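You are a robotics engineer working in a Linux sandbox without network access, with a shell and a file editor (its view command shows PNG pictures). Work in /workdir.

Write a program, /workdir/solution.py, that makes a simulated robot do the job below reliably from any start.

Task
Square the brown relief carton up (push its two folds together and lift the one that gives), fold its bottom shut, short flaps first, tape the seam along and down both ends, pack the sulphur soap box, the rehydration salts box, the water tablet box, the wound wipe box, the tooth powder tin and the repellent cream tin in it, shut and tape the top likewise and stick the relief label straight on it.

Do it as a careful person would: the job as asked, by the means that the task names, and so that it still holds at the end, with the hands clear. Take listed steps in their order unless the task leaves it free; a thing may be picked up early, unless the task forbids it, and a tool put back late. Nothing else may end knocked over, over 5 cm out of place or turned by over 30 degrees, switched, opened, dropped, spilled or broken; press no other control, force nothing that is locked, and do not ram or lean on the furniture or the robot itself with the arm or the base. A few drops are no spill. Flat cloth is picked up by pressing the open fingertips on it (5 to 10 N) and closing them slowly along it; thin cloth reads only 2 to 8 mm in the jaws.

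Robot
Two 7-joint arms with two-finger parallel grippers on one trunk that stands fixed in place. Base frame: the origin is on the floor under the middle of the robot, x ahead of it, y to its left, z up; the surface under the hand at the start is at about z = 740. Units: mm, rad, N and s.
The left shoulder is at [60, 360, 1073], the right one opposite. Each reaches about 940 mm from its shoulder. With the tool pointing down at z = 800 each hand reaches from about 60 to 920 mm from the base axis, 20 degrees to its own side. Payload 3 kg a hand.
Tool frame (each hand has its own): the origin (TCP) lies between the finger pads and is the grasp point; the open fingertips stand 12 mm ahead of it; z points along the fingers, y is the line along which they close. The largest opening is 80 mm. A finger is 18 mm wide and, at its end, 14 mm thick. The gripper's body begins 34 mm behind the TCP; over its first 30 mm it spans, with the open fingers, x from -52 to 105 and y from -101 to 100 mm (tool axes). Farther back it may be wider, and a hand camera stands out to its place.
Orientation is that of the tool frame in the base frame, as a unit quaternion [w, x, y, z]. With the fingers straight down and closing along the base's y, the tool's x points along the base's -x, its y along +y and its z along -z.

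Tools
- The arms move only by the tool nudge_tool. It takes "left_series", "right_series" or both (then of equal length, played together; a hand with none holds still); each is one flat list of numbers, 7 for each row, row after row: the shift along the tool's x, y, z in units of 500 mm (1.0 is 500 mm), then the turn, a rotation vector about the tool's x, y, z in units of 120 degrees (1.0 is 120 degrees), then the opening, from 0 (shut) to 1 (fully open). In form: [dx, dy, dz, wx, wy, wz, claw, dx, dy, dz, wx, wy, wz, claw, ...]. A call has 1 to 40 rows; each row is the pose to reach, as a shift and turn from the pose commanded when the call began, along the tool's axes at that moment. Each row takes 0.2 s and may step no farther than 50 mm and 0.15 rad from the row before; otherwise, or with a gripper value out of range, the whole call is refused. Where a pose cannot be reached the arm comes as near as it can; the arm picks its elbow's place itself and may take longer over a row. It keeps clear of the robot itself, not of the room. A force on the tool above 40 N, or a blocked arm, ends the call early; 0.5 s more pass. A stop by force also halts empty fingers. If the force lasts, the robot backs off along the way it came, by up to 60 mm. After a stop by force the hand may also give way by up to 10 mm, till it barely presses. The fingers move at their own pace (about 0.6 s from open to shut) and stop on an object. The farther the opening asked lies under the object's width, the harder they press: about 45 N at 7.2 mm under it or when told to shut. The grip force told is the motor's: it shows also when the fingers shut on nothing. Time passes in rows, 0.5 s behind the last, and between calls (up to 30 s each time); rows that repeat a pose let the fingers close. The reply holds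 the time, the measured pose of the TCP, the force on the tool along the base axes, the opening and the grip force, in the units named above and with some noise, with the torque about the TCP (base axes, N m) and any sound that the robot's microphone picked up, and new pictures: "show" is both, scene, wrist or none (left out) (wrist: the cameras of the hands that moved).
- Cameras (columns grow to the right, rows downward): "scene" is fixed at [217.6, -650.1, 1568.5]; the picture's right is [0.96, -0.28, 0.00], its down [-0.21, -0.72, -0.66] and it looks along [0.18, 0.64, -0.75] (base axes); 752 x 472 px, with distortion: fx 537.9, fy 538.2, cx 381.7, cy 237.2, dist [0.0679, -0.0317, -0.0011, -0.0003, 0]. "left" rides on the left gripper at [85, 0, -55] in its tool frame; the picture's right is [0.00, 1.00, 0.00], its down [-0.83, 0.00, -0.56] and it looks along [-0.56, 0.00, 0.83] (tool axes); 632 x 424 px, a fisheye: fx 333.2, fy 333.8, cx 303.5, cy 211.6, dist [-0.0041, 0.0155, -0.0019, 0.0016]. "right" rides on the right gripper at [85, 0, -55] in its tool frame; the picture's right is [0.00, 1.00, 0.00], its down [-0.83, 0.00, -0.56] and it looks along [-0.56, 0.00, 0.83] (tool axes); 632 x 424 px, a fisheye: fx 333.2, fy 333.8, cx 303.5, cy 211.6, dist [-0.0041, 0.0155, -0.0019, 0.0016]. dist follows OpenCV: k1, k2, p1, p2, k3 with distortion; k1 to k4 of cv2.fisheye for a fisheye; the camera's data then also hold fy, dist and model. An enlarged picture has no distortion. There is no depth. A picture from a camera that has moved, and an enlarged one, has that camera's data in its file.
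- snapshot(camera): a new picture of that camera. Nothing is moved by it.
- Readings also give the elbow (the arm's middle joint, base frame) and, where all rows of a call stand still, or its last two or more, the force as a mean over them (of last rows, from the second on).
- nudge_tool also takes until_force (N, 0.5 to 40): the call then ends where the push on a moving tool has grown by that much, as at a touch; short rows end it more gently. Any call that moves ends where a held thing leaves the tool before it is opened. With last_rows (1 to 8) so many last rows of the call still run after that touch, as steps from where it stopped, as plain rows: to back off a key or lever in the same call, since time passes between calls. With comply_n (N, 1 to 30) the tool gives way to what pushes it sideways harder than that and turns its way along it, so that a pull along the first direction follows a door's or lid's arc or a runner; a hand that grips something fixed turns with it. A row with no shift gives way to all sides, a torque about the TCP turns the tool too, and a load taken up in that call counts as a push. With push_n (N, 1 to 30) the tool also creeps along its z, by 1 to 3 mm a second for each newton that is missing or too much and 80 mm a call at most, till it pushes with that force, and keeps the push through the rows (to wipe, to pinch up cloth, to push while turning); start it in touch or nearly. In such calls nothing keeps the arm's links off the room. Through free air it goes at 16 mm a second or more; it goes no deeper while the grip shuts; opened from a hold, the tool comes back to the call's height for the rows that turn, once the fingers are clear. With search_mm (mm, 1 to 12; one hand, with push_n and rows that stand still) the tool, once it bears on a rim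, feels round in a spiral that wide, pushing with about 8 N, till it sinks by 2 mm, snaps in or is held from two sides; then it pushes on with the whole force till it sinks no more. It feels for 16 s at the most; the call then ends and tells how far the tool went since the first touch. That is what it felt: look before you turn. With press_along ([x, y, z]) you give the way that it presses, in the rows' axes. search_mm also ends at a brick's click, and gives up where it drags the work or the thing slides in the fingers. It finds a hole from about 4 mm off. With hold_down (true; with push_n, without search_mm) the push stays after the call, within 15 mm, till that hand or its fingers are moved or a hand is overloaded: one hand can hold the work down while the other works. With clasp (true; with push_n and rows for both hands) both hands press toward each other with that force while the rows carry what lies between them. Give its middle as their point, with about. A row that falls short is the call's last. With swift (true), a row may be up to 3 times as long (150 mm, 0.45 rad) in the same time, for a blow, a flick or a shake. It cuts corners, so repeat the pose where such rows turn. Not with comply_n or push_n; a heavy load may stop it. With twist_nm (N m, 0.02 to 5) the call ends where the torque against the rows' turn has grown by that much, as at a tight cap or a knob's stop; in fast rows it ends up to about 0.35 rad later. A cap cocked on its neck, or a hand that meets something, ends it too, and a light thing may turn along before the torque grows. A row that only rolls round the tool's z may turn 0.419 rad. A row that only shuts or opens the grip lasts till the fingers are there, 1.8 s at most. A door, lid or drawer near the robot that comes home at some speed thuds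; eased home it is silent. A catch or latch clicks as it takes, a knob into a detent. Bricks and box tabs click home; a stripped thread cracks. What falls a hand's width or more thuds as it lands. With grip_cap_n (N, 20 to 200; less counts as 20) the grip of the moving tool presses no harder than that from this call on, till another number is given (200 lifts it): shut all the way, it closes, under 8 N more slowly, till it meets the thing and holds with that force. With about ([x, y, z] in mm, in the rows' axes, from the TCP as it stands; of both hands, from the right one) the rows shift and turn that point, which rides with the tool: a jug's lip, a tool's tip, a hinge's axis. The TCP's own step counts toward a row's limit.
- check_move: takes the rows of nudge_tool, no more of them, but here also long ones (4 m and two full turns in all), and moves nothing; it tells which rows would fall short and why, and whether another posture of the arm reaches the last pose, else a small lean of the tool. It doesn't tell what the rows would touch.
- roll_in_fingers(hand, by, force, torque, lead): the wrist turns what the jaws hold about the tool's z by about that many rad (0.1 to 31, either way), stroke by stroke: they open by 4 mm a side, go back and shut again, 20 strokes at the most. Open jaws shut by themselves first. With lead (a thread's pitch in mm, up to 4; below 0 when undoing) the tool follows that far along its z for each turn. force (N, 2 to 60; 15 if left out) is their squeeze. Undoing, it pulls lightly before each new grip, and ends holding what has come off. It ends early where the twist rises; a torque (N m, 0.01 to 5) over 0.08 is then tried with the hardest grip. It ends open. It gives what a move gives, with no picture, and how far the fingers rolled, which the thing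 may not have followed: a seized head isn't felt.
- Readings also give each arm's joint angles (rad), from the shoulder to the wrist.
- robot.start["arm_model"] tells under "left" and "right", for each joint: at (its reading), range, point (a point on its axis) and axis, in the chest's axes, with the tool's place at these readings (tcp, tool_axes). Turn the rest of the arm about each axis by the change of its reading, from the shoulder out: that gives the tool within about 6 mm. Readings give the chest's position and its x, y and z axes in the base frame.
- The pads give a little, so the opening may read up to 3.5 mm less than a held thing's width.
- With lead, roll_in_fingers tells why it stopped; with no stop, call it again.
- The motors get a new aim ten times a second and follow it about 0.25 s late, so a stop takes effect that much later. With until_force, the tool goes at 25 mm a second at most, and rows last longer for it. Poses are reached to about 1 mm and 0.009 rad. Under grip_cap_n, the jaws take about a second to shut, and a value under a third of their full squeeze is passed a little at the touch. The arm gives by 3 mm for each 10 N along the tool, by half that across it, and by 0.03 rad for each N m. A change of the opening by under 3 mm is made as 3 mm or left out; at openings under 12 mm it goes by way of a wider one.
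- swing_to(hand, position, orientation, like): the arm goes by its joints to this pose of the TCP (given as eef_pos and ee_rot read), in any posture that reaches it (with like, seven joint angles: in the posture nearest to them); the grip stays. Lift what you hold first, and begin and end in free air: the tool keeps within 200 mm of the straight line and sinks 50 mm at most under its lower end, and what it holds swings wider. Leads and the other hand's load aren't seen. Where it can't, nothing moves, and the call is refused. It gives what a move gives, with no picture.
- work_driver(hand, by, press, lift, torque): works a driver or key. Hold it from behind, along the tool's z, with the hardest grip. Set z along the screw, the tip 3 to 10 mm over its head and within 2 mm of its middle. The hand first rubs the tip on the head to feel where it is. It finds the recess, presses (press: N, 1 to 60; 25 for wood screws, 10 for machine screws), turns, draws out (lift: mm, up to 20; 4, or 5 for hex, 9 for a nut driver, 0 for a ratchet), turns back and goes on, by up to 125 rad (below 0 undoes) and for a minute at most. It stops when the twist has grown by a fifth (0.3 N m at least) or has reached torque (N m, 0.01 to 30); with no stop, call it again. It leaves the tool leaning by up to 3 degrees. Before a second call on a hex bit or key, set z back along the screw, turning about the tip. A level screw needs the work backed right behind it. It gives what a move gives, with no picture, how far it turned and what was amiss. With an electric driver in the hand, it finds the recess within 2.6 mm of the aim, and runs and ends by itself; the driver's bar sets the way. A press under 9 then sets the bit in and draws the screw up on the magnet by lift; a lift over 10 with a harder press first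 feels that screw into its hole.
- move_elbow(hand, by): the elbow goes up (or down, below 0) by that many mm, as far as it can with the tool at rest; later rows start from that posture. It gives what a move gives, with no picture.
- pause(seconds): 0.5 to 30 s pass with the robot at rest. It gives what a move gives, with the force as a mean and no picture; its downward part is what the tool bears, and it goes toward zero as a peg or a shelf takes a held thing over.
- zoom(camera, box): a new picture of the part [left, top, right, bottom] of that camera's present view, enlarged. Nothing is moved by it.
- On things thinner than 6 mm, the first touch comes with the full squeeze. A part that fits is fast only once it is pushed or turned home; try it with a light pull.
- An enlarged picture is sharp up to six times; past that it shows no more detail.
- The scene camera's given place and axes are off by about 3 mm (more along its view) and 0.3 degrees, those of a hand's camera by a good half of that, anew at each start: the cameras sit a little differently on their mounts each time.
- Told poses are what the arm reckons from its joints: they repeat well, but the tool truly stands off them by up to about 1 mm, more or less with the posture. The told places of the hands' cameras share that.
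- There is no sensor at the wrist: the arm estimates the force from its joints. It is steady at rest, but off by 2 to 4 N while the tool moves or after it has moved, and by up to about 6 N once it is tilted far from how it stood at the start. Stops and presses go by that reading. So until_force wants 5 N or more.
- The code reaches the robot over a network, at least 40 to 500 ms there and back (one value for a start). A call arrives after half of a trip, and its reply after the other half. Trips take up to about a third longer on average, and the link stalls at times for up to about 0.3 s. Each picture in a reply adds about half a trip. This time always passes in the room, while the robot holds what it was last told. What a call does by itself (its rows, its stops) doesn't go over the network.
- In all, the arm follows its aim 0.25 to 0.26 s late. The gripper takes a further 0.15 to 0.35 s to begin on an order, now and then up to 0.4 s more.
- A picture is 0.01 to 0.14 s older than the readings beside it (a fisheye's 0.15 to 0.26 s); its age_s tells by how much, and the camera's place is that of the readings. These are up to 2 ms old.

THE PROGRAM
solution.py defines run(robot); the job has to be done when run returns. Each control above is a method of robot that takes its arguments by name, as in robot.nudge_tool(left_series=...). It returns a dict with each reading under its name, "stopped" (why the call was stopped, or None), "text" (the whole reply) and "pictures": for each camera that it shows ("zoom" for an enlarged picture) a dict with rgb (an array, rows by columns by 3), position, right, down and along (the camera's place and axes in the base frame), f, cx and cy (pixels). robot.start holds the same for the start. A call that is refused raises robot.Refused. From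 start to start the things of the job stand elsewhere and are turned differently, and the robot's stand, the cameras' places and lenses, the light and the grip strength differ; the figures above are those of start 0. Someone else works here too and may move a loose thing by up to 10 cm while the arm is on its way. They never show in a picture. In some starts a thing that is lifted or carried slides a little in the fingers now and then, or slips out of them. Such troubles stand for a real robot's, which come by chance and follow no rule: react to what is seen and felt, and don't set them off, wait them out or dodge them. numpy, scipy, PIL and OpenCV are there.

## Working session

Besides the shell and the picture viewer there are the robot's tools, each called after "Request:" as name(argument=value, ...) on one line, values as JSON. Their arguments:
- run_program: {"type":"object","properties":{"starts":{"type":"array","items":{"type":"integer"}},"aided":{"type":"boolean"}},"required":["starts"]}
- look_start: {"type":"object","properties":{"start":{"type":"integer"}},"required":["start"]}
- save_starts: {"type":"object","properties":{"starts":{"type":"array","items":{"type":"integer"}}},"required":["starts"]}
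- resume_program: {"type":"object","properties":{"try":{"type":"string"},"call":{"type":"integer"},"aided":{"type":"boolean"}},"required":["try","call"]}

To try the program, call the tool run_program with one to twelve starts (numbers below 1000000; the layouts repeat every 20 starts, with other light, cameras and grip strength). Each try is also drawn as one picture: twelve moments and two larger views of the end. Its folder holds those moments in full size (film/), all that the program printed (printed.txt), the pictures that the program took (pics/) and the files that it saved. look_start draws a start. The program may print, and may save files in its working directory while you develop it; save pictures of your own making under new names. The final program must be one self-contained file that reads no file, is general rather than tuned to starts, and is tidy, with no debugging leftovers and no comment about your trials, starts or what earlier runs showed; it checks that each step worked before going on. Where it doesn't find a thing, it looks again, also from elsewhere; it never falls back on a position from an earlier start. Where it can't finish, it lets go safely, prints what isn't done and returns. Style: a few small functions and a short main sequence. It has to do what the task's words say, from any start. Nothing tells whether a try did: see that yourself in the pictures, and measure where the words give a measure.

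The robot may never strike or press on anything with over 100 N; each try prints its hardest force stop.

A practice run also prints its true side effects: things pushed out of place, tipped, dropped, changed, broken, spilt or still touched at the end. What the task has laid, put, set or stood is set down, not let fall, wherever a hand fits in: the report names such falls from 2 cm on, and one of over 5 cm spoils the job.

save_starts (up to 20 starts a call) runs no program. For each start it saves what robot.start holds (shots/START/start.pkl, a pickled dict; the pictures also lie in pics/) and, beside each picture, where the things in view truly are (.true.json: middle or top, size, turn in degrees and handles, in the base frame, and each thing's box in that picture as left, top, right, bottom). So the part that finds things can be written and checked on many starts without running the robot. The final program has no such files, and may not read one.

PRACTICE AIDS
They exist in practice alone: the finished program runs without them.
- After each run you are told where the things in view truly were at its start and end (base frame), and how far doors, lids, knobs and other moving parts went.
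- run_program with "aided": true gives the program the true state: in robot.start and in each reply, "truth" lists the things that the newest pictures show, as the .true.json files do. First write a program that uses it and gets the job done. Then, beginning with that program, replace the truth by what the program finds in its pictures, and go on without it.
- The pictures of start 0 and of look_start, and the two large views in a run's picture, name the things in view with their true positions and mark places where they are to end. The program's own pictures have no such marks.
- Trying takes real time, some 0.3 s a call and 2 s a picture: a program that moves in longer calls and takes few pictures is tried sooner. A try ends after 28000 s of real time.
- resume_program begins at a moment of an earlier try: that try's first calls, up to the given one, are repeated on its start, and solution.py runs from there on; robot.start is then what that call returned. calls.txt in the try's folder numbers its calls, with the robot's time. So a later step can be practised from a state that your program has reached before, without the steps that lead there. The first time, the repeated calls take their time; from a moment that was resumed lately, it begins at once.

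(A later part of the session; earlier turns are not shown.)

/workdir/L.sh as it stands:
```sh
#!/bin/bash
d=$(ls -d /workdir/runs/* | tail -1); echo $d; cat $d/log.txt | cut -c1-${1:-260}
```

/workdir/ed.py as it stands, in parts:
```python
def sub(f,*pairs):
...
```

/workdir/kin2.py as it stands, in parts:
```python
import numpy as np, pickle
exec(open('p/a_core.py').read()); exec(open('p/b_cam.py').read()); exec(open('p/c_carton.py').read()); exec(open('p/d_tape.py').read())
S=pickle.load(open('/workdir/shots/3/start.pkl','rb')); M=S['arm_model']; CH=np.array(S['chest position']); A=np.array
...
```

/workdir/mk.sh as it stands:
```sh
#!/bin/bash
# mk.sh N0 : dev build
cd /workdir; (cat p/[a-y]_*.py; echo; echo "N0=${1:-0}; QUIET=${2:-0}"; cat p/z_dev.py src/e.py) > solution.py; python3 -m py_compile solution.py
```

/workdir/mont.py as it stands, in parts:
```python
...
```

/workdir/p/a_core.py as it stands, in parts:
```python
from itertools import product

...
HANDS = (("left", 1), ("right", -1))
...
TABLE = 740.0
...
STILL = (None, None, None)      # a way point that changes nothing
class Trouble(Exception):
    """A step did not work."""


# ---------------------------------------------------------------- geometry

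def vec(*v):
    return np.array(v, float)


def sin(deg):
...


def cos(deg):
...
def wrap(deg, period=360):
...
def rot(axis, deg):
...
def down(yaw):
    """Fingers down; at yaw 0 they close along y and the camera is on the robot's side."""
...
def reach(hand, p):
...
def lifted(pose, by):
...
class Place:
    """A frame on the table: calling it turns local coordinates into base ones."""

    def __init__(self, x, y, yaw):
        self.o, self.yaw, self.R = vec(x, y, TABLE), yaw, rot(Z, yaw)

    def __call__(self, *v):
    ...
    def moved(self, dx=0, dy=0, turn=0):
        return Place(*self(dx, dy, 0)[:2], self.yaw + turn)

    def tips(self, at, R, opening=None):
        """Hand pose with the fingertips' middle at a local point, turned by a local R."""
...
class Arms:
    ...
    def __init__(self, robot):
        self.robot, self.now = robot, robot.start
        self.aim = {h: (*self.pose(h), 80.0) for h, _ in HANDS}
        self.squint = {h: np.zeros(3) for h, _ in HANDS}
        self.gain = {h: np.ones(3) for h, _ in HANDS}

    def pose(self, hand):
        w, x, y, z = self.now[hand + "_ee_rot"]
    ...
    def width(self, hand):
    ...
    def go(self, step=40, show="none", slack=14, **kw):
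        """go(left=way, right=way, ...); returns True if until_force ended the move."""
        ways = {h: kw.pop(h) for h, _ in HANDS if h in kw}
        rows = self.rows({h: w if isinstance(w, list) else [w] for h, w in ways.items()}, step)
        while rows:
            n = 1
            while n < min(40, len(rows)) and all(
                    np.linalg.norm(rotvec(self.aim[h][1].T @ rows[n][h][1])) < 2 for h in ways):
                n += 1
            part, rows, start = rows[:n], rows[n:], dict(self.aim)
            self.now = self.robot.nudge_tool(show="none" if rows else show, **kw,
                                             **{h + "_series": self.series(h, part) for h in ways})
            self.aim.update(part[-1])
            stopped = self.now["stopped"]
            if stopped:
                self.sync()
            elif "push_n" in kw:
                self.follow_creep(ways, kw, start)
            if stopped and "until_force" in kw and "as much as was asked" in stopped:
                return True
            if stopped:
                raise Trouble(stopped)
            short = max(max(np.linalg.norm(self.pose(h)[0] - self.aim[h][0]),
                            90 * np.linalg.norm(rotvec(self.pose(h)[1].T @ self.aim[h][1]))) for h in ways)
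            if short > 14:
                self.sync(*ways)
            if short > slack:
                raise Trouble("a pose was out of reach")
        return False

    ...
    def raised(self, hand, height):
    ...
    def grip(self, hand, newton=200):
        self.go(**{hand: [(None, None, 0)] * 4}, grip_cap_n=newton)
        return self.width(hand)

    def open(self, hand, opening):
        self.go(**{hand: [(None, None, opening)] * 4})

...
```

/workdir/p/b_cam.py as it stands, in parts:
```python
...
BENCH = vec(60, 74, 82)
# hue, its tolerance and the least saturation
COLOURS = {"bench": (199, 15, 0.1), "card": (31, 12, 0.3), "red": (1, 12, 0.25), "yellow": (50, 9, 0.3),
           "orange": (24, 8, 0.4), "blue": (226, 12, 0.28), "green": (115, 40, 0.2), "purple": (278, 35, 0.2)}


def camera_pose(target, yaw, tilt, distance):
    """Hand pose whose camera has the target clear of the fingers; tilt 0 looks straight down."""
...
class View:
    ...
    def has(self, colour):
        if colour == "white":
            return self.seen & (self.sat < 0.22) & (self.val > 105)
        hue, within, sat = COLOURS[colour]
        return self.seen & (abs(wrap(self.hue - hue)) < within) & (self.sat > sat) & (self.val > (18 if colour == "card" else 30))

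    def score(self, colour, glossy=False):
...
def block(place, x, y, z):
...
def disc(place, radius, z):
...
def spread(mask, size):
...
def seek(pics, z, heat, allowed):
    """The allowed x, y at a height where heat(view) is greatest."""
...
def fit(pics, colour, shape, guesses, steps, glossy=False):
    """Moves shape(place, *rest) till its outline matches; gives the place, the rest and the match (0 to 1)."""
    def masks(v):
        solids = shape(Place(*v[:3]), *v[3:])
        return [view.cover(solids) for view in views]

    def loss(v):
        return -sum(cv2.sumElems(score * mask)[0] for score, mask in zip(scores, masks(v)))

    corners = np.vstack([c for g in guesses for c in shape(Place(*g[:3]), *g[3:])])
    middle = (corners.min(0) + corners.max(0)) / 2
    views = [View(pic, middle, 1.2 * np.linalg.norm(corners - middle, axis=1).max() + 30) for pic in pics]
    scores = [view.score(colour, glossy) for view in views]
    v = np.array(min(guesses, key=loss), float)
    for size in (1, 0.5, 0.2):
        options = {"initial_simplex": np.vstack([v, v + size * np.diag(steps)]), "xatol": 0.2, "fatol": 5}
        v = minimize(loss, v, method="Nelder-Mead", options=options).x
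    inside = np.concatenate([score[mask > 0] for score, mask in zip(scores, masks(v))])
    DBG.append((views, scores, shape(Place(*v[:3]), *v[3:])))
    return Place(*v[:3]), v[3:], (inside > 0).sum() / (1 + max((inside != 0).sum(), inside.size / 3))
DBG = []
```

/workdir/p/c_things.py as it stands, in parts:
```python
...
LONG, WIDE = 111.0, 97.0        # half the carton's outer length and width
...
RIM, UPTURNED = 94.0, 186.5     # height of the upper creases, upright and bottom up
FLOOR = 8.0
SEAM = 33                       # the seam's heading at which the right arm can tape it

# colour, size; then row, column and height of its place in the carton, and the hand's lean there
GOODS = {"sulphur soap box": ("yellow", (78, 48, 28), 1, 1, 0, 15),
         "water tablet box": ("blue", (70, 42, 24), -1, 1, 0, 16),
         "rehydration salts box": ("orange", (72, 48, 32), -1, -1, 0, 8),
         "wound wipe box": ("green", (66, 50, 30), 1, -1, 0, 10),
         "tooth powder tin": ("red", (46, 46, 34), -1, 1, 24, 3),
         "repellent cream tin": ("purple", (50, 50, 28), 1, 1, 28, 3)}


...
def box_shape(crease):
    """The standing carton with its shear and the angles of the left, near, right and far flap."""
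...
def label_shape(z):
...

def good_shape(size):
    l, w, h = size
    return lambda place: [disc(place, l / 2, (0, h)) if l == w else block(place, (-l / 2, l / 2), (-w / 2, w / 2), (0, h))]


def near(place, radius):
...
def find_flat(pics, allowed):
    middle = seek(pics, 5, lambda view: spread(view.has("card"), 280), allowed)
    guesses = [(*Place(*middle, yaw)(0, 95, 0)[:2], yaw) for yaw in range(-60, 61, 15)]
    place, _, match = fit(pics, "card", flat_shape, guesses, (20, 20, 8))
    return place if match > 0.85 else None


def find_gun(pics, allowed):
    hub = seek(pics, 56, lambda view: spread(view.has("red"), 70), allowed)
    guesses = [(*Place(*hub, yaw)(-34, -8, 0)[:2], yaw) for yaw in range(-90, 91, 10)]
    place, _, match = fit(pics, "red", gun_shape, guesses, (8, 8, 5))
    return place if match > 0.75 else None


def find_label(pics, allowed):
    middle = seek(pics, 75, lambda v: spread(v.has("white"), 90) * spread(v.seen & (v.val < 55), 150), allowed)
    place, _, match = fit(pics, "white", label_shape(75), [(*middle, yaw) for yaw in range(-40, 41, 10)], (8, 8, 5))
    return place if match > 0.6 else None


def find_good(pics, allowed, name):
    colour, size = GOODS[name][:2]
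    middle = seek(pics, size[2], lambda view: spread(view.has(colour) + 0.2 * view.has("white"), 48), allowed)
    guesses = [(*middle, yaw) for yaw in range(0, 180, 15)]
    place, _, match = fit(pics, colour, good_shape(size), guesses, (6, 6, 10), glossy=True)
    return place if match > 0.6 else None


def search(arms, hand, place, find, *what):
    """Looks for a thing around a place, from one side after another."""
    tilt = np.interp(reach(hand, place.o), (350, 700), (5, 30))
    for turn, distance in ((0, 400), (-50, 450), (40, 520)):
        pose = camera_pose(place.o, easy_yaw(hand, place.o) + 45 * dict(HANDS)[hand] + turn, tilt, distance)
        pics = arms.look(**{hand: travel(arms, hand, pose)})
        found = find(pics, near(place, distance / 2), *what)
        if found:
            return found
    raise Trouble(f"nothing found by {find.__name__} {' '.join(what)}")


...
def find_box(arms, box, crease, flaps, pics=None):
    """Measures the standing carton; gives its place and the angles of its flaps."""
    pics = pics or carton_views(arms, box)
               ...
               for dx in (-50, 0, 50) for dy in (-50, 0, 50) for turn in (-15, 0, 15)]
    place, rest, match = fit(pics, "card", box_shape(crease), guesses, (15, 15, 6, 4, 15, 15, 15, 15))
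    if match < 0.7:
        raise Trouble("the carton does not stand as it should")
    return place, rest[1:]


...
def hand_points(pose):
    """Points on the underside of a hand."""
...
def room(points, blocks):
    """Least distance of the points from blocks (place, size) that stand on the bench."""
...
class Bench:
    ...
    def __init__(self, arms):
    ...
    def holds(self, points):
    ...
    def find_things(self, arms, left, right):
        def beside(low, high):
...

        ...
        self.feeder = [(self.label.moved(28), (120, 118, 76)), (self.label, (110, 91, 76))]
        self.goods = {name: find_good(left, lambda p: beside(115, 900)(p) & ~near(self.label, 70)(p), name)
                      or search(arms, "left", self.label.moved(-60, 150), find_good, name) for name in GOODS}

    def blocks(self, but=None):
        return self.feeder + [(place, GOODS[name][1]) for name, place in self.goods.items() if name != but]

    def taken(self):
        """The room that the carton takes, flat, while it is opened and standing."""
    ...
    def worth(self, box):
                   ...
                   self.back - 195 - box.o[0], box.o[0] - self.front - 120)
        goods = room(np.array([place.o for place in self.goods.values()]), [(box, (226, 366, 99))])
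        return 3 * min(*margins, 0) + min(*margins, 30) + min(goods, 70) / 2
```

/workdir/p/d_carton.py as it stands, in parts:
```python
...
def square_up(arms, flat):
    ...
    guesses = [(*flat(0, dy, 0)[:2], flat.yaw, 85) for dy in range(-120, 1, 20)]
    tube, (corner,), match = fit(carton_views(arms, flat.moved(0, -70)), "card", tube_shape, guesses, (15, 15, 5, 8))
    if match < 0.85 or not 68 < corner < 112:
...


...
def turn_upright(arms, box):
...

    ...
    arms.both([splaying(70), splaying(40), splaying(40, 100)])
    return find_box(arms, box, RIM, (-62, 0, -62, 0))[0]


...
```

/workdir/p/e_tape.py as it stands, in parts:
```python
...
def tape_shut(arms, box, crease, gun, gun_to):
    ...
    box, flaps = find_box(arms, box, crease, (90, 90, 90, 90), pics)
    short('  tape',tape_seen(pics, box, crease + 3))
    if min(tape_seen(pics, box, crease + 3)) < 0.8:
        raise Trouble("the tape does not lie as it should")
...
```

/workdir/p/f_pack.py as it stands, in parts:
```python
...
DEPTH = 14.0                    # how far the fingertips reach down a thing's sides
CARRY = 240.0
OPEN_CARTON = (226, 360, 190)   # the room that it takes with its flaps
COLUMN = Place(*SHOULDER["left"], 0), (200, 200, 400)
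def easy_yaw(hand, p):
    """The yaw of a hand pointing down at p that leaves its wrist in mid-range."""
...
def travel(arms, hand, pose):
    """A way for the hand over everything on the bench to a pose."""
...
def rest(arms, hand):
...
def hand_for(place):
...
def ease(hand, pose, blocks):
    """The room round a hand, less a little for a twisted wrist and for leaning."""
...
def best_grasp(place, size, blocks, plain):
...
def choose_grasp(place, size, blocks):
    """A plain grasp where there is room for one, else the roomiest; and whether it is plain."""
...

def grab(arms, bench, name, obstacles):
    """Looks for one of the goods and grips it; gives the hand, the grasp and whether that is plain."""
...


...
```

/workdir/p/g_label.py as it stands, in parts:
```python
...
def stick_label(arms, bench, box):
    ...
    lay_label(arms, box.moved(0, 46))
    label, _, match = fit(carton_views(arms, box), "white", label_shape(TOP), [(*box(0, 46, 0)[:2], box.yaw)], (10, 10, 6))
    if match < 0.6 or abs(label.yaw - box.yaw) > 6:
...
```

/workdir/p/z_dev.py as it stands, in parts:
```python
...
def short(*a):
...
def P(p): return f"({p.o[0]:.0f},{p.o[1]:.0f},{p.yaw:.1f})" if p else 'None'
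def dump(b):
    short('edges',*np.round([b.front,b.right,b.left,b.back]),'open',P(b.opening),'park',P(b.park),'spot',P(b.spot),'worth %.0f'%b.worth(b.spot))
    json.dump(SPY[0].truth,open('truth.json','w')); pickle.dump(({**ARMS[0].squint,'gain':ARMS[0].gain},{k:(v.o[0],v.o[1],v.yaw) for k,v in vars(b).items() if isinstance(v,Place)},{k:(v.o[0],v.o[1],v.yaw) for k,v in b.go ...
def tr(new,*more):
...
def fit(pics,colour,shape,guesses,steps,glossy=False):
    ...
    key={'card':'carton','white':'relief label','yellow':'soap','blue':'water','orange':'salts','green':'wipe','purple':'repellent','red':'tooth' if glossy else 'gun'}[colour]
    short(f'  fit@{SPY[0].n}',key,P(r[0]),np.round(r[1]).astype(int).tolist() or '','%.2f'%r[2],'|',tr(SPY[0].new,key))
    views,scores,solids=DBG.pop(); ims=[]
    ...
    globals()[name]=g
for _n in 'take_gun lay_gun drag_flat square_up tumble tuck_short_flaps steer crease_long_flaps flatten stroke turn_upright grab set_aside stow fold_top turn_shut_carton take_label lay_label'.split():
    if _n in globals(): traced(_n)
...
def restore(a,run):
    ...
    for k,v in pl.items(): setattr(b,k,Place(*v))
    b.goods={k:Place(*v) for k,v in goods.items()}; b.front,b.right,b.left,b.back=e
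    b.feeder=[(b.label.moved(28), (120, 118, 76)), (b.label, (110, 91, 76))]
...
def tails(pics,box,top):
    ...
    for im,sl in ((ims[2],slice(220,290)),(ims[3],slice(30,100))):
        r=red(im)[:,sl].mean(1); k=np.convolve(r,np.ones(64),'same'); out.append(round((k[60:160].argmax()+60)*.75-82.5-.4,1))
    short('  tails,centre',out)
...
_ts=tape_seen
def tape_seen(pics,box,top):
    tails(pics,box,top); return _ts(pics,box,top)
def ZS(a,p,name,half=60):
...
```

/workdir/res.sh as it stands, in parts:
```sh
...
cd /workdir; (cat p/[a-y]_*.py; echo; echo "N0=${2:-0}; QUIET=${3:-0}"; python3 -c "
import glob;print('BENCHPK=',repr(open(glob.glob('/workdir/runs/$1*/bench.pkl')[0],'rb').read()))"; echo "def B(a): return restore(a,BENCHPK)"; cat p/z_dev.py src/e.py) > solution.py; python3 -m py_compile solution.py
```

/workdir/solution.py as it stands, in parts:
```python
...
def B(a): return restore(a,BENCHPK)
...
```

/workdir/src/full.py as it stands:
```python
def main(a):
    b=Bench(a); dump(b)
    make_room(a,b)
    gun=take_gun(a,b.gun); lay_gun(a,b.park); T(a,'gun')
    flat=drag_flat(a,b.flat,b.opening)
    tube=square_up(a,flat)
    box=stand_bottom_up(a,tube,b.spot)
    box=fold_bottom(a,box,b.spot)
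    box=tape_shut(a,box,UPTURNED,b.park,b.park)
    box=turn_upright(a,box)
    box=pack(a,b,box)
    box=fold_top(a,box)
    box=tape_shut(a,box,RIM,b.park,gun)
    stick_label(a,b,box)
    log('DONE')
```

View /workdir/v/m.png

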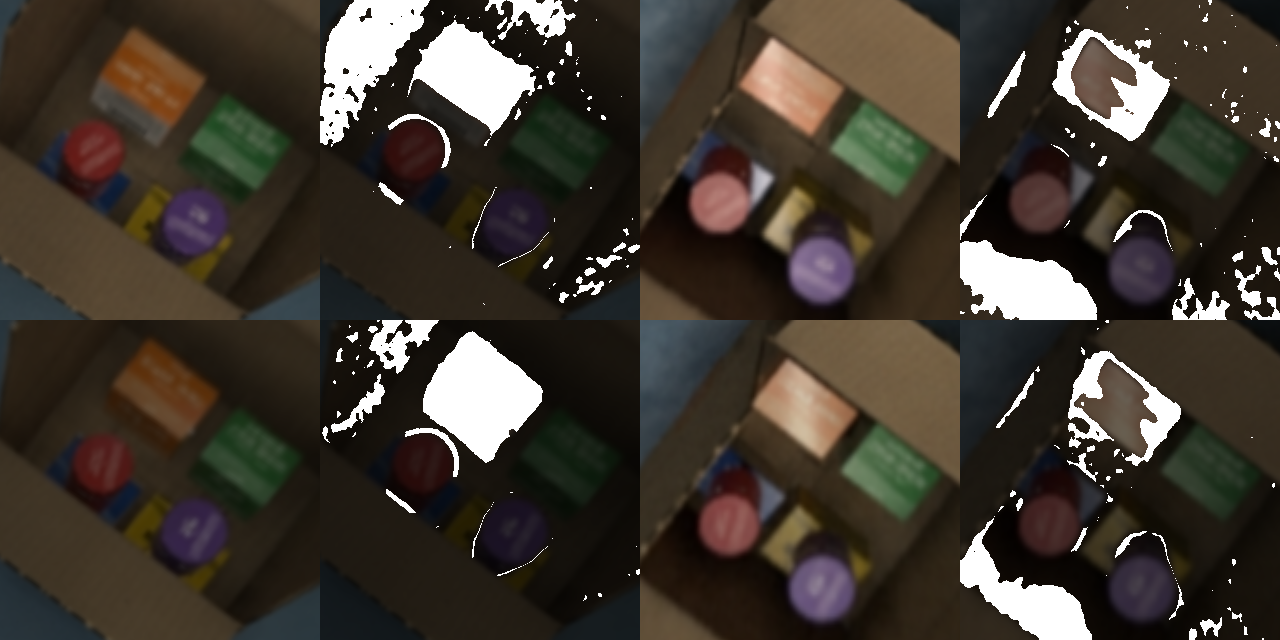

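```bash
cd /workdir && cp -r p p_bak2 && python3 - <<'E'
from ed import sub
sub('p/a_core.py','''    """A step did not work."""
''','''    """A step did not work."""


class Slipped(Trouble):
    """A held thing left the fingers."""
''',
'''    def __init__(self, x, y, yaw):
        self.o, self.yaw, self.R = vec(x, y, TABLE), yaw, rot(Z, yaw)
''','''    def __init__(self, x, y, yaw, z=0):
        self.o, self.yaw, self.z, self.R = vec(x, y, TABLE + z), yaw, z, rot(Z, yaw)
''',
'''self.yaw + turn)

    def tips''','''self.yaw + turn, self.z)

    def tips''',
'''        self.gain = {h: np.ones(3) for h, _ in HANDS}
''','''        self.gain = {h: np.ones(3) for h, _ in HANDS}
        self.held = {}
''',
'''            if stopped and "until_force" in kw''','''            for h, width in self.held.items():
                if self.width(h) < width - 10 or h in ways and "left the tool" in (stopped or ""):
                    del self.held[h]
                    raise Slipped(f"something slipped out of the {h} hand")
            if stopped and "until_force" in kw''',
'''        return self.width(hand)

    def open(self, hand, opening):
''','''        self.held[hand] = self.width(hand)
        return self.held[hand]

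    def open(self, hand, opening):
        self.held.pop(hand, None)
''')
sub('p/b_cam.py','''"orange": (24, 8, 0.4)''','''"orange": (23, 7, 0.55)''',
'''        hue, within, sat = COLOURS[colour]
        return self.seen & (abs(wrap(self.hue - hue)) < within) & (self.sat > sat) & (self.val > (18 if colour == "card" else 30))
''','''        hue, within, sat, val = COLOURS[colour]
        return self.seen & (abs(wrap(self.hue - hue)) < within) & (self.sat > sat) & (self.val > val)
''',
'''# hue, its tolerance and the least saturation
COLOURS = {"bench": (199, 15, 0.1), "card": (31, 12, 0.3), "red": (1, 12, 0.25), "yellow": (50, 9, 0.3),
           "orange": (23, 7, 0.55), "blue": (226, 12, 0.28), "green": (115, 40, 0.2), "purple": (278, 35, 0.2)}
''','''# hue, its tolerance, the least saturation and the least value
COLOURS = {"bench": (199, 15, 0.1, 30), "card": (31, 12, 0.3, 18), "red": (1, 12, 0.25, 30),
           "yellow": (50, 9, 0.3, 30), "orange": (23, 7, 0.4, 55), "blue": (226, 12, 0.28, 30),
           "green": (115, 40, 0.2, 30), "purple": (278, 35, 0.2, 30)}
Fit = namedtuple("Fit", "place rest match area")
''',
'''till its outline matches; gives the place, the rest and the match (0 to 1)."""''','''till its outline suits the pictures best; the match runs from 0 to 1."""''',
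'''    return Place(*v[:3]), v[3:], (inside > 0).sum() / (1 + max((inside != 0).sum(), inside.size / 3))''',
'''    match = (inside > 0).sum() / (1 + max((inside != 0).sum(), inside.size / 3))
    return Fit(Place(*v[:3]), v[3:], match, inside.sum() / views[0].scale ** 2)''')
sub('p/a_core.py','from itertools import product','from collections import namedtuple\nfrom itertools import product')
sub('p/c_things.py','''# colour, size; then row, column and height of its place in the carton, and the hand's lean there
GOODS = {"sulphur soap box": ("yellow", (78, 48, 28), 1, 1, 0, 15),
         "water tablet box": ("blue", (70, 42, 24), -1, 1, 0, 16),
         "rehydration salts box": ("orange", (72, 48, 32), -1, -1, 0, 8),
         "wound wipe box": ("green", (66, 50, 30), 1, -1, 0, 10),
         "tooth powder tin": ("red", (46, 46, 34), -1, 1, 24, 3),
         "repellent cream tin": ("purple", (50, 50, 28), 1, 1, 28, 3)}
''','''GOODS = {"sulphur soap box": ("yellow", (78, 48, 28)), "rehydration salts box": ("orange", (72, 48, 32)),
         "water tablet box": ("blue", (70, 42, 24)), "wound wipe box": ("green", (66, 50, 30)),
         "tooth powder tin": ("red", (46, 46, 34)), "repellent cream tin": ("purple", (50, 50, 28))}
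''',
'''def good_shape(size):
    l, w, h = size
    return lambda place: [disc(place, l / 2, (0, h)) if l == w else block(place, (-l / 2, l / 2), (-w / 2, w / 2), (0, h))]
''','''def good_shape(size, base=0):
    """A box, an upright tin or a tin on its side, at a height above the bench."""
    def shape(place, z=base):
        z = max(z, 0)
        if l == w:
            return [disc(place, l / 2, (z, z + h))]
        if l == h:
            return [place.points([(l / 2 * cos(t), y, z + h / 2 * (1 + sin(t)))
                                  for t in range(0, 360, 20) for y in (-w / 2, w / 2)])]
        return [block(place, (-l / 2, l / 2), (-w / 2, w / 2), (z, z + h))]

    l, w, h = size
    return shape
''',
'''    place, _, match = fit(pics, "card", flat_shape, guesses, (20, 20, 8))
    return place if match > 0.85 else None''','''    found = fit(pics, "card", flat_shape, guesses, (20, 20, 8))
    return found.match > 0.85 and found.place''',
'''    place, _, match = fit(pics, "red", gun_shape, guesses, (8, 8, 5))
    return place if match > 0.75 else None''','''    found = fit(pics, "red", gun_shape, guesses, (8, 8, 5))
    return found.match > 0.75 and found.place''',
'''    place, _, match = fit(pics, "white", label_shape(75), [(*middle, yaw) for yaw in range(-40, 41, 10)], (8, 8, 5))
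    return place if match > 0.6 else None''','''    found = fit(pics, "white", label_shape(75), [(*middle, yaw) for yaw in range(-40, 41, 10)], (8, 8, 5))
    return found.match > 0.6 and found.place''',
'''def find_good(pics, allowed, name):
    colour, size = GOODS[name][:2]
    middle = seek(pics, size[2], lambda view: spread(view.has(colour) + 0.2 * view.has("white"), 48), allowed)
    guesses = [(*middle, yaw) for yaw in range(0, 180, 15)]
    place, _, match = fit(pics, colour, good_shape(size), guesses, (6, 6, 10), glossy=True)
    return place if match > 0.6 else None
''','''def seek_good(pics, z, colour, allowed):
    return seek(pics, z, lambda view: spread(view.has(colour) + 0.2 * view.has("white"), 48), allowed)


def find_good(pics, allowed, colour, size, z=0):
    """The place and size of one of the goods that lies a known way up."""
    middle = seek_good(pics, z + size[2], colour, allowed)
    found = fit(pics, colour, good_shape(size, z), [(*middle, yaw) for yaw in range(0, 180, 15)], (6, 6, 10), True)
    return found.match > 0.6 and (Place(*found.place.o[:2], found.place.yaw, z), size)


def find_stray(pics, allowed, colour, size):
    """The same for one that may lie any way up, and on something else."""
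    l, w, h = size
    middles = {z: seek_good(pics, z + h, colour, allowed) for z in (0, 30, 75)}
    guesses = [(*middle, yaw, z) for z, middle in middles.items() for yaw in range(0, 180, 15)]
    found, size = max(((fit(pics, colour, good_shape(size), guesses, (6, 6, 10, 8), True), size)
                       for size in {(l, w, h), (l, h, w), (w, h, l)}), key=lambda option: option[0].area)
    return found.match > 0.5 and (Place(*found.place.o[:2], found.place.yaw, found.rest[0] * (found.rest[0] > 7)), size)
''',
'''def search(arms, hand, place, find, *what):
    """Looks for a thing around a place, from one side after another."""
    tilt = np.interp(reach(hand, place.o), (350, 700), (5, 30))
    for turn, distance in ((0, 400), (-50, 450), (40, 520)):
        pose = camera_pose(place.o, easy_yaw(hand, place.o) + 45 * dict(HANDS)[hand] + turn, tilt, distance)
        pics = arms.look(**{hand: travel(arms, hand, pose)})
        found = find(pics, near(place, distance / 2), *what)
        if found:
            return found
    raise Trouble(f"nothing found by {find.__name__} {' '.join(what)}")
''','''def survey(arms, hand, place):
    """Pictures of a place, from one side after another."""
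    for turn, tilts, distance in ((0, (5, 30), 400), (-50, (18, 30), 450), (45, (18, 30), 500)):
        tilt = np.interp(reach(hand, place.o), (350, 700), tilts)
        pose = camera_pose(place.o, easy_yaw(hand, place.o) + 45 * dict(HANDS)[hand] + turn, tilt, distance)
        yield arms.look(**{hand: travel(arms, hand, pose)})[0]


def search(arms, hand, place, find, *what):
    for pic in survey(arms, hand, place):
        found = find([pic], near(place, 220), *what)
        if found:
            return found
    raise Trouble("a thing was nowhere to be seen")
''',
'''    place, rest, match = fit(pics, "card", box_shape(crease), guesses, (15, 15, 6, 4, 15, 15, 15, 15))
    if match < 0.7:
        raise Trouble("the carton does not stand as it should")
    return place, rest[1:]''','''    found = fit(pics, "card", box_shape(crease), guesses, (15, 15, 6, 4, 15, 15, 15, 15))
    if found.match < 0.7:
        raise Trouble("the carton does not stand as it should")
    return found.place, found.rest[1:]''',
'''        self.goods = {name: find_good(left, lambda p: beside(115, 900)(p) & ~near(self.label, 70)(p), name)
                      or search(arms, "left", self.label.moved(-60, 150), find_good, name) for name in GOODS}

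    def blocks(self, but=None):
        return self.feeder + [(place, GOODS[name][1]) for name, place in self.goods.items() if name != but]
''','''        self.goods = {name: find_good(left, lambda p: beside(115, 900)(p) & ~near(self.label, 70)(p), *look)
                      or search(arms, "left", self.label.moved(-60, 150), find_good, *look)
                      for name, look in GOODS.items()}

    def blocks(self, but=None):
        return self.feeder + [good for name, good in self.goods.items() if name != but]
''',
'''place.o for place in self.goods.values()''','''place.o for place, _ in self.goods.values()''')
sub('p/d_carton.py','''    tube, (corner,), match = fit(''','''    tube, (corner,), match, _ = fit(''')
sub('p/g_label.py','''    label, _, match = fit(''','''    label, _, match, _ = fit(''')
s=open('p/f_pack.py').read()
i=s.index('def grab(')
s=s[:i]+'''def take_over(arms, hand):
    """Sends the other hand out of the way."""
    for other, _ in HANDS:
        if other != hand and abs(arms.aim[other][0][1]) < 520:
            rest(arms, other)
    return hand


def relocate(arms, bench, name, *places):
    """Looks all round for one of the goods that is not where it was."""
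    for place in (*places, bench.goods[name][0], bench.spot, bench.label.moved(-60, 200)):
        pics = list(survey(arms, take_over(arms, hand_for(place)), place))
        found = find_stray(pics, lambda p: bench.holds(p) & near(place, 330)(p) & (p[..., 1] > bench.spot.o[1] - 230),
                           *GOODS[name])
        if found:
            bench.goods[name] = found
            return
    raise Trouble(f"the {name} is nowhere to be seen")


def grab(arms, bench, name, obstacles):
    """Looks for one of the goods and grips it; gives the hand, the grasp and whether that is plain."""
    blocks = bench.blocks(name) + obstacles
    for _ in range(6):
        was, size = bench.goods[name]
        hand = take_over(arms, hand_for(was))
        grasp, plain = choose_grasp(was, size, blocks)
        pics = arms.look(**{hand: travel(arms, hand, lifted(was.tips(*grasp), 90))})
        found = find_good(pics, near(was, 60), GOODS[name][0], size, was.z)
        if not found or not near(was, 20)(found[0].o):
            relocate(arms, bench, name)
            continue
        turn = 0 if size[0] == size[1] else wrap(found[0].yaw - was.yaw, 180)
        place = Place(*found[0].o[:2], was.yaw + turn, was.z)
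        bench.goods[name], pose = (place, size), place.tips(*grasp)
        if room(hand_points(pose), blocks) < min(3, room(hand_points(was.tips(*grasp)), blocks) - 1):
            continue
        arms.go(**{hand: [lifted(pose, 90), lifted(pose, DEPTH + 12)]})
        if not arms.go(**{hand: pose}, step=5, until_force=10) and arms.grip(hand, 20) > size[1] - 6:
            return hand, grasp, plain
        arms.open(hand, pose[2])
    raise Trouble(f"the {name} could not be picked up")


def put_down(arms, hand, pose, above):
    """Carries the held thing over a pose, lowers it till it touches and lets go."""
    arms.go(**{hand: travel(arms, hand, lifted((*pose[:2], 0), above))})
    arms.go(**{hand: lifted((*pose[:2], 0), -4)}, step=3, until_force=6)
    arms.open(hand, pose[2])
    arms.go(**{hand: arms.raised(hand, CARRY)})


def free_place(bench, name, hand, grasp, blocks):
    """A place nearby where a thing can be set down as it is held and then gripped plainly."""
    def worth(to):
        free = min(ease(hand, to.tips(*grasp), blocks), room(good_shape(size)(to)[0], blocks),
                   best_grasp(to, size, blocks, True)[0])
        return min(free, 12) - np.linalg.norm(to.o - place.o) / 100

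    place, size = bench.goods[name]
    spots = [Place(bench.front + dx, y, yaw) for dx in range(55, 380, 30)
             for y in np.arange(bench.left - 55, bench.label.o[1] - 60, -30) for yaw in range(0, 360, 45)]
    return max((to for to in spots if 340 < reach(hand, to.o) < 740 and room(to.o[None], blocks) > 40), key=worth)


def set_aside(arms, bench, name, hand, grasp, obstacles):
    """Puts the held thing down where the hand has room."""
    to = free_place(bench, name, hand, grasp, bench.blocks(name) + obstacles)
    put_down(arms, hand, to.tips(*grasp), 25)
    bench.goods[name] = to, bench.goods[name][1]


def recover(arms, bench, name, hand):
    """After a slip, finds where the thing has come to rest."""
    below = Place(*arms.aim[hand][0][:2], 0)
    arms.open(hand, 80)
    relocate(arms, bench, name, below)


def in_the_way(bench, name):
    place, size = bench.goods[name]
    return (near(bench.spot, 200)(place.o) or room(place.o[None], bench.taken()) < 0
            or best_grasp(place, size, [(bench.spot, OPEN_CARTON)], True)[0] < 6)


def make_room(arms, bench):
    """Moves the goods that lie too near to where the carton is going to stand."""
    for name in [*GOODS] * 3:
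        if in_the_way(bench, name):
            hand, grasp, _ = grab(arms, bench, name, [COLUMN])
            try:
                set_aside(arms, bench, name, hand, grasp, [COLUMN, *bench.taken()])
            except Slipped:
                recover(arms, bench, name, hand)


def rests_on(corner, size, packed):
    """The height above the bench at which a thing and the fingers come to rest in the carton."""
    points = block(corner, np.linspace(-0.5, 0.5, 5) * size[0], np.linspace(-0.5, 0.5, 5) * (size[1] + 30), (0,))
    return max([FLOOR] + [place.z + h for place, (l, w, h) in packed if room(points, [(place, (l, w, 999))]) < 0])


def stow(arms, bench, name, hand, box, packed):
    """Sets the held thing down in the corner of the carton where it will lie lowest."""
    size = _, width, height = bench.goods[name][1]
    z, row, column = min((rests_on(box.moved(45 * row, 45 * column), size, packed), row, column)
                         for row, column in product((-1, 1), repeat=2))
    lean = np.interp(z + height, (32, 36, 38, 40, 64), (16, 15, 10, 8, 3))
    at = vec(row * 45, column * (45 - (height - DEPTH) * sin(lean)), FLOOR + height - DEPTH + width / 2 * sin(lean))
    R = rot(X, column * lean) @ down(0 if row > 0 else -180)
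    put_down(arms, hand, box.tips(at, R, width + 10), z - FLOOR + 30)
    corner = box.moved(45 * row, 45 * column)
    bench.goods[name] = Place(*corner.o[:2], box.yaw, z), size
    if not find_good(arms.look(**{hand: STILL}), near(corner, 50), GOODS[name][0], size, z):
        relocate(arms, bench, name)


def next_good(bench, obstacles):
    """The boxes come before the tins, and among them the one with the most room."""
    return max([name for name in bench.goods if "box" in name] or bench.goods,
               key=lambda name: best_grasp(*bench.goods[name], bench.blocks(name) + obstacles, True)[0])


def pack(arms, bench, box):
    packed = []
    for _ in range(24):
        obstacles = [COLUMN, (box, OPEN_CARTON)]
        name = next_good(bench, obstacles)
        hand, grasp, plain = grab(arms, bench, name, obstacles)
        try:
            if plain:
                stow(arms, bench, name, hand, box, packed)
            else:
                set_aside(arms, bench, name, hand, grasp, obstacles)
        except Slipped:
            recover(arms, bench, name, hand)
            box = find_box(arms, box, RIM, SPLAYED)[0]
        if room(bench.goods[name][0].o[None], [(box, (2 * LONG, 2 * WIDE, RIM))]) < 0:
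            packed.append(bench.goods.pop(name))
        if not bench.goods:
            return find_box(arms, box, RIM, SPLAYED)[0]
    raise Trouble("the goods could not all be packed")

'''
open('p/f_pack.py','w').write(s)
sub('p/d_carton.py','''find_box(arms, box, RIM, (-62, 0, -62, 0))''','''find_box(arms, box, RIM, SPLAYED)''')
sub('p/c_things.py','''FLOOR = 8.0
''','''FLOOR = 8.0
SPLAYED = -62, 0, -62, 0        # the flaps' angles during the packing
''')
sub('p/z_dev.py','''{k:(v.o[0],v.o[1],v.yaw) for k,v in b.goods.items()}''','''{k:(v.o[0],v.o[1],v.yaw) for k,(v,_) in b.goods.items()}''',
'''b.goods={k:Place(*v) for k,v in goods.items()}''','''b.goods={k:(Place(*v),GOODS[k][1]) for k,v in goods.items()}''',
'''np.round(r[1]).astype(int).tolist() or '','%.2f'%r[2],''','''np.round(r[1]).astype(int).tolist() or '','%.2f'%r[2],*([int(r[3])] if len(steps)==4 and glossy else []),''',
"grab set_aside stow","grab set_aside stow relocate",
'''def tape_seen(pics,box,top):
    tails(pics,box,top); return _ts(pics,box,top)''','''def tape_seen(pics,box,top):
    tails(pics,box,top); r=_ts(pics,box,top); short('  tape',np.round(r,2)); return r''',
'''.argmax()+60)*.75-82.5-.4,1))''','''.argmax().item()+60)*.75-82.5-.4,1))''')
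sub('p/e_tape.py','''    short('  tape',tape_seen(pics, box, crease + 3))
''','')
E
cat > src/e.py <<'E'
def main(a):
    b=B(a); box=Place(512,-198,34)
    b.goods.pop('sulphur soap box')
    name='wound wipe box'
    recover(a,b,name,'left')
    short(P(b.goods[name][0]),b.goods[name][0].z,b.goods[name][1])
E
grep "fit@.*carton" runs/093_start4/short.txt | tail -1; ./res.sh 093_start4 148 1
```

```text
  fit@132 carton (508,-194,34.4) [1, -62, 0, -62, 0] 0.99 | C[456,-114,787] y34 t90 I[510,-194,748] ftf -60 ktf -59
```

Request:
resume_program(try="093_start4", call=148, aided=true)

```text
start 4: the program ran to its end; ended at 491 s after 7 calls; force stops 0; side effects: none; picture: runs/096_start4/film.png
truly, at the start (base frame, mm): brown relief carton middle [419.0, -103.0, 742.0], turned -78.0 degrees; sulphur soap box middle [507.0, 180.0, 754.0], turned 135.0 degrees; brown relief carton inside top [380.0, -111.0, 838.0], turned -78.0 degrees; rehydration salts box middle [381.0, 215.0, 756.0], turned 175.0 degrees; water tablet box middle [541.0, 299.0, 752.0], turned 54.0 degrees; wound wipe box middle [458.0, 77.0, 755.0], turned 129.0 degrees; tooth powder tin middle [673.0, 247.0, 757.0], turned -121.0 degrees; repellent cream tin middle [759.0, 245.0, 754.0], turned -87.0 degrees; relief label middle [639.0, 122.0, 815.0], turned -83.0 degrees; brown relief carton back top flap middle [549.0, -270.0, 752.0], turned to 0.0 degrees (shut 90.0, open 0.0); brown relief carton right top flap middle [548.0, -286.0, 745.0], turned to -0.0 degrees (shut 90.0, open 0.0); brown relief carton back wall middle [457.0, -289.0, 752.0], turned to 178.0 degrees (shut 90.0, open 0.0); brown relief carton right wall middle [460.0, -304.0, 745.0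], turned to 2.0 degrees (shut 90.0, open 0.0); brown relief carton front top flap middle [511.0, -84.0, 742.0], turned to 0.0 degrees (shut 90.0, open 0.0); brown relief carton left top flap middle [504.0, -70.0, 749.0], turned to 0.0 degrees (shut 90.0, open 0.0); red tape gun middle [579.0, -460.0, 769.0], turned -22.0 degrees
truly, at the end (base frame, mm): 
truly, parts that move: brown relief carton back top flap turns from 90 (shut) to 0 (open) degrees: 0 at the start, -98.3 to 0.9 on the way, -58.6 at the end; brown relief carton right top flap turns from 90 (shut) to 0 (open) degrees: -0 at the start, -0 to -0 on the way, 0 at the end; brown relief carton back wall turns from 90 (shut) to 0 (open) degrees: 178 at the start, 45.5 to 178 on the way, 89.1 at the end; brown relief carton right wall turns from 90 (shut) to 0 (open) degrees: 2 at the start, 2 to 134.5 on the way, 90.9 at the end; brown relief carton front top flap turns from 90 (shut) to 0 (open) degrees: 0 at the start, -99.8 to 3.8 on the way, -59.7 at the end; brown relief carton left top flap turns from 90 (shut) to 0 (open) degrees: 0 at the start, 0 to 0 on the way, 0 at the end; brown relief carton back bottom flap turns from 90 (shut) to 0 (open) degrees: 0 at the start, 0 to 90.2 on the way, 90 at the end; brown relief carton right bottom flap turns from 90 (shut) to 0 (open) degrees: -0 at the start, -0 to 146.1 on the way, 89.9 at the end
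```

```bash
cd /workdir && ./L.sh 210 | tail -48; python3 mont.py 1 960 runs/096*/fit_*.jpg
```

```text
/workdir/runs/096_start4
149[480] l[487,1,978] F[-1,1,0] 
> relocate @149 wound wipe box
150[481] l[444,37,1056] F[-1,0,1] 
151[482] l[444,36,1055] F[-1,0,1] 
152[485] l[487,106,1094] F[-2,-1,-1] 
153[486] l[487,106,1094] F[-2,-1,-1] 
154[490] l[361,-10,1139] F[-1,0,0] 
155[491] l[361,-10,1139] F[-1,0,0] 
  fit@155 wipe (466,80,90.8) [-4] 0.93 5687 | 
  fit@155 wipe (471,80,83.7) [3] 0.91 8203 | 
  fit@155 wipe (468,81,90.0) [1] 0.92 6409 | 
(471,80,83.7) 0.0 (66, 50, 30)
```

View /workdir/v/m.png

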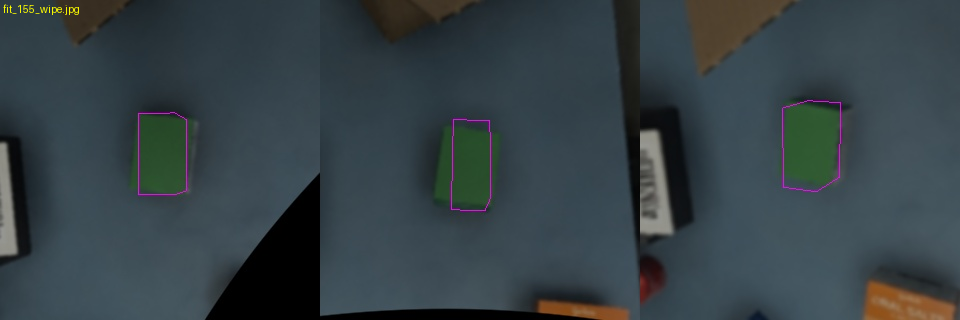

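```bash
cd /workdir && cp src/full.py src/e.py; ./mk.sh 0 0
```

```text
(no output)
```

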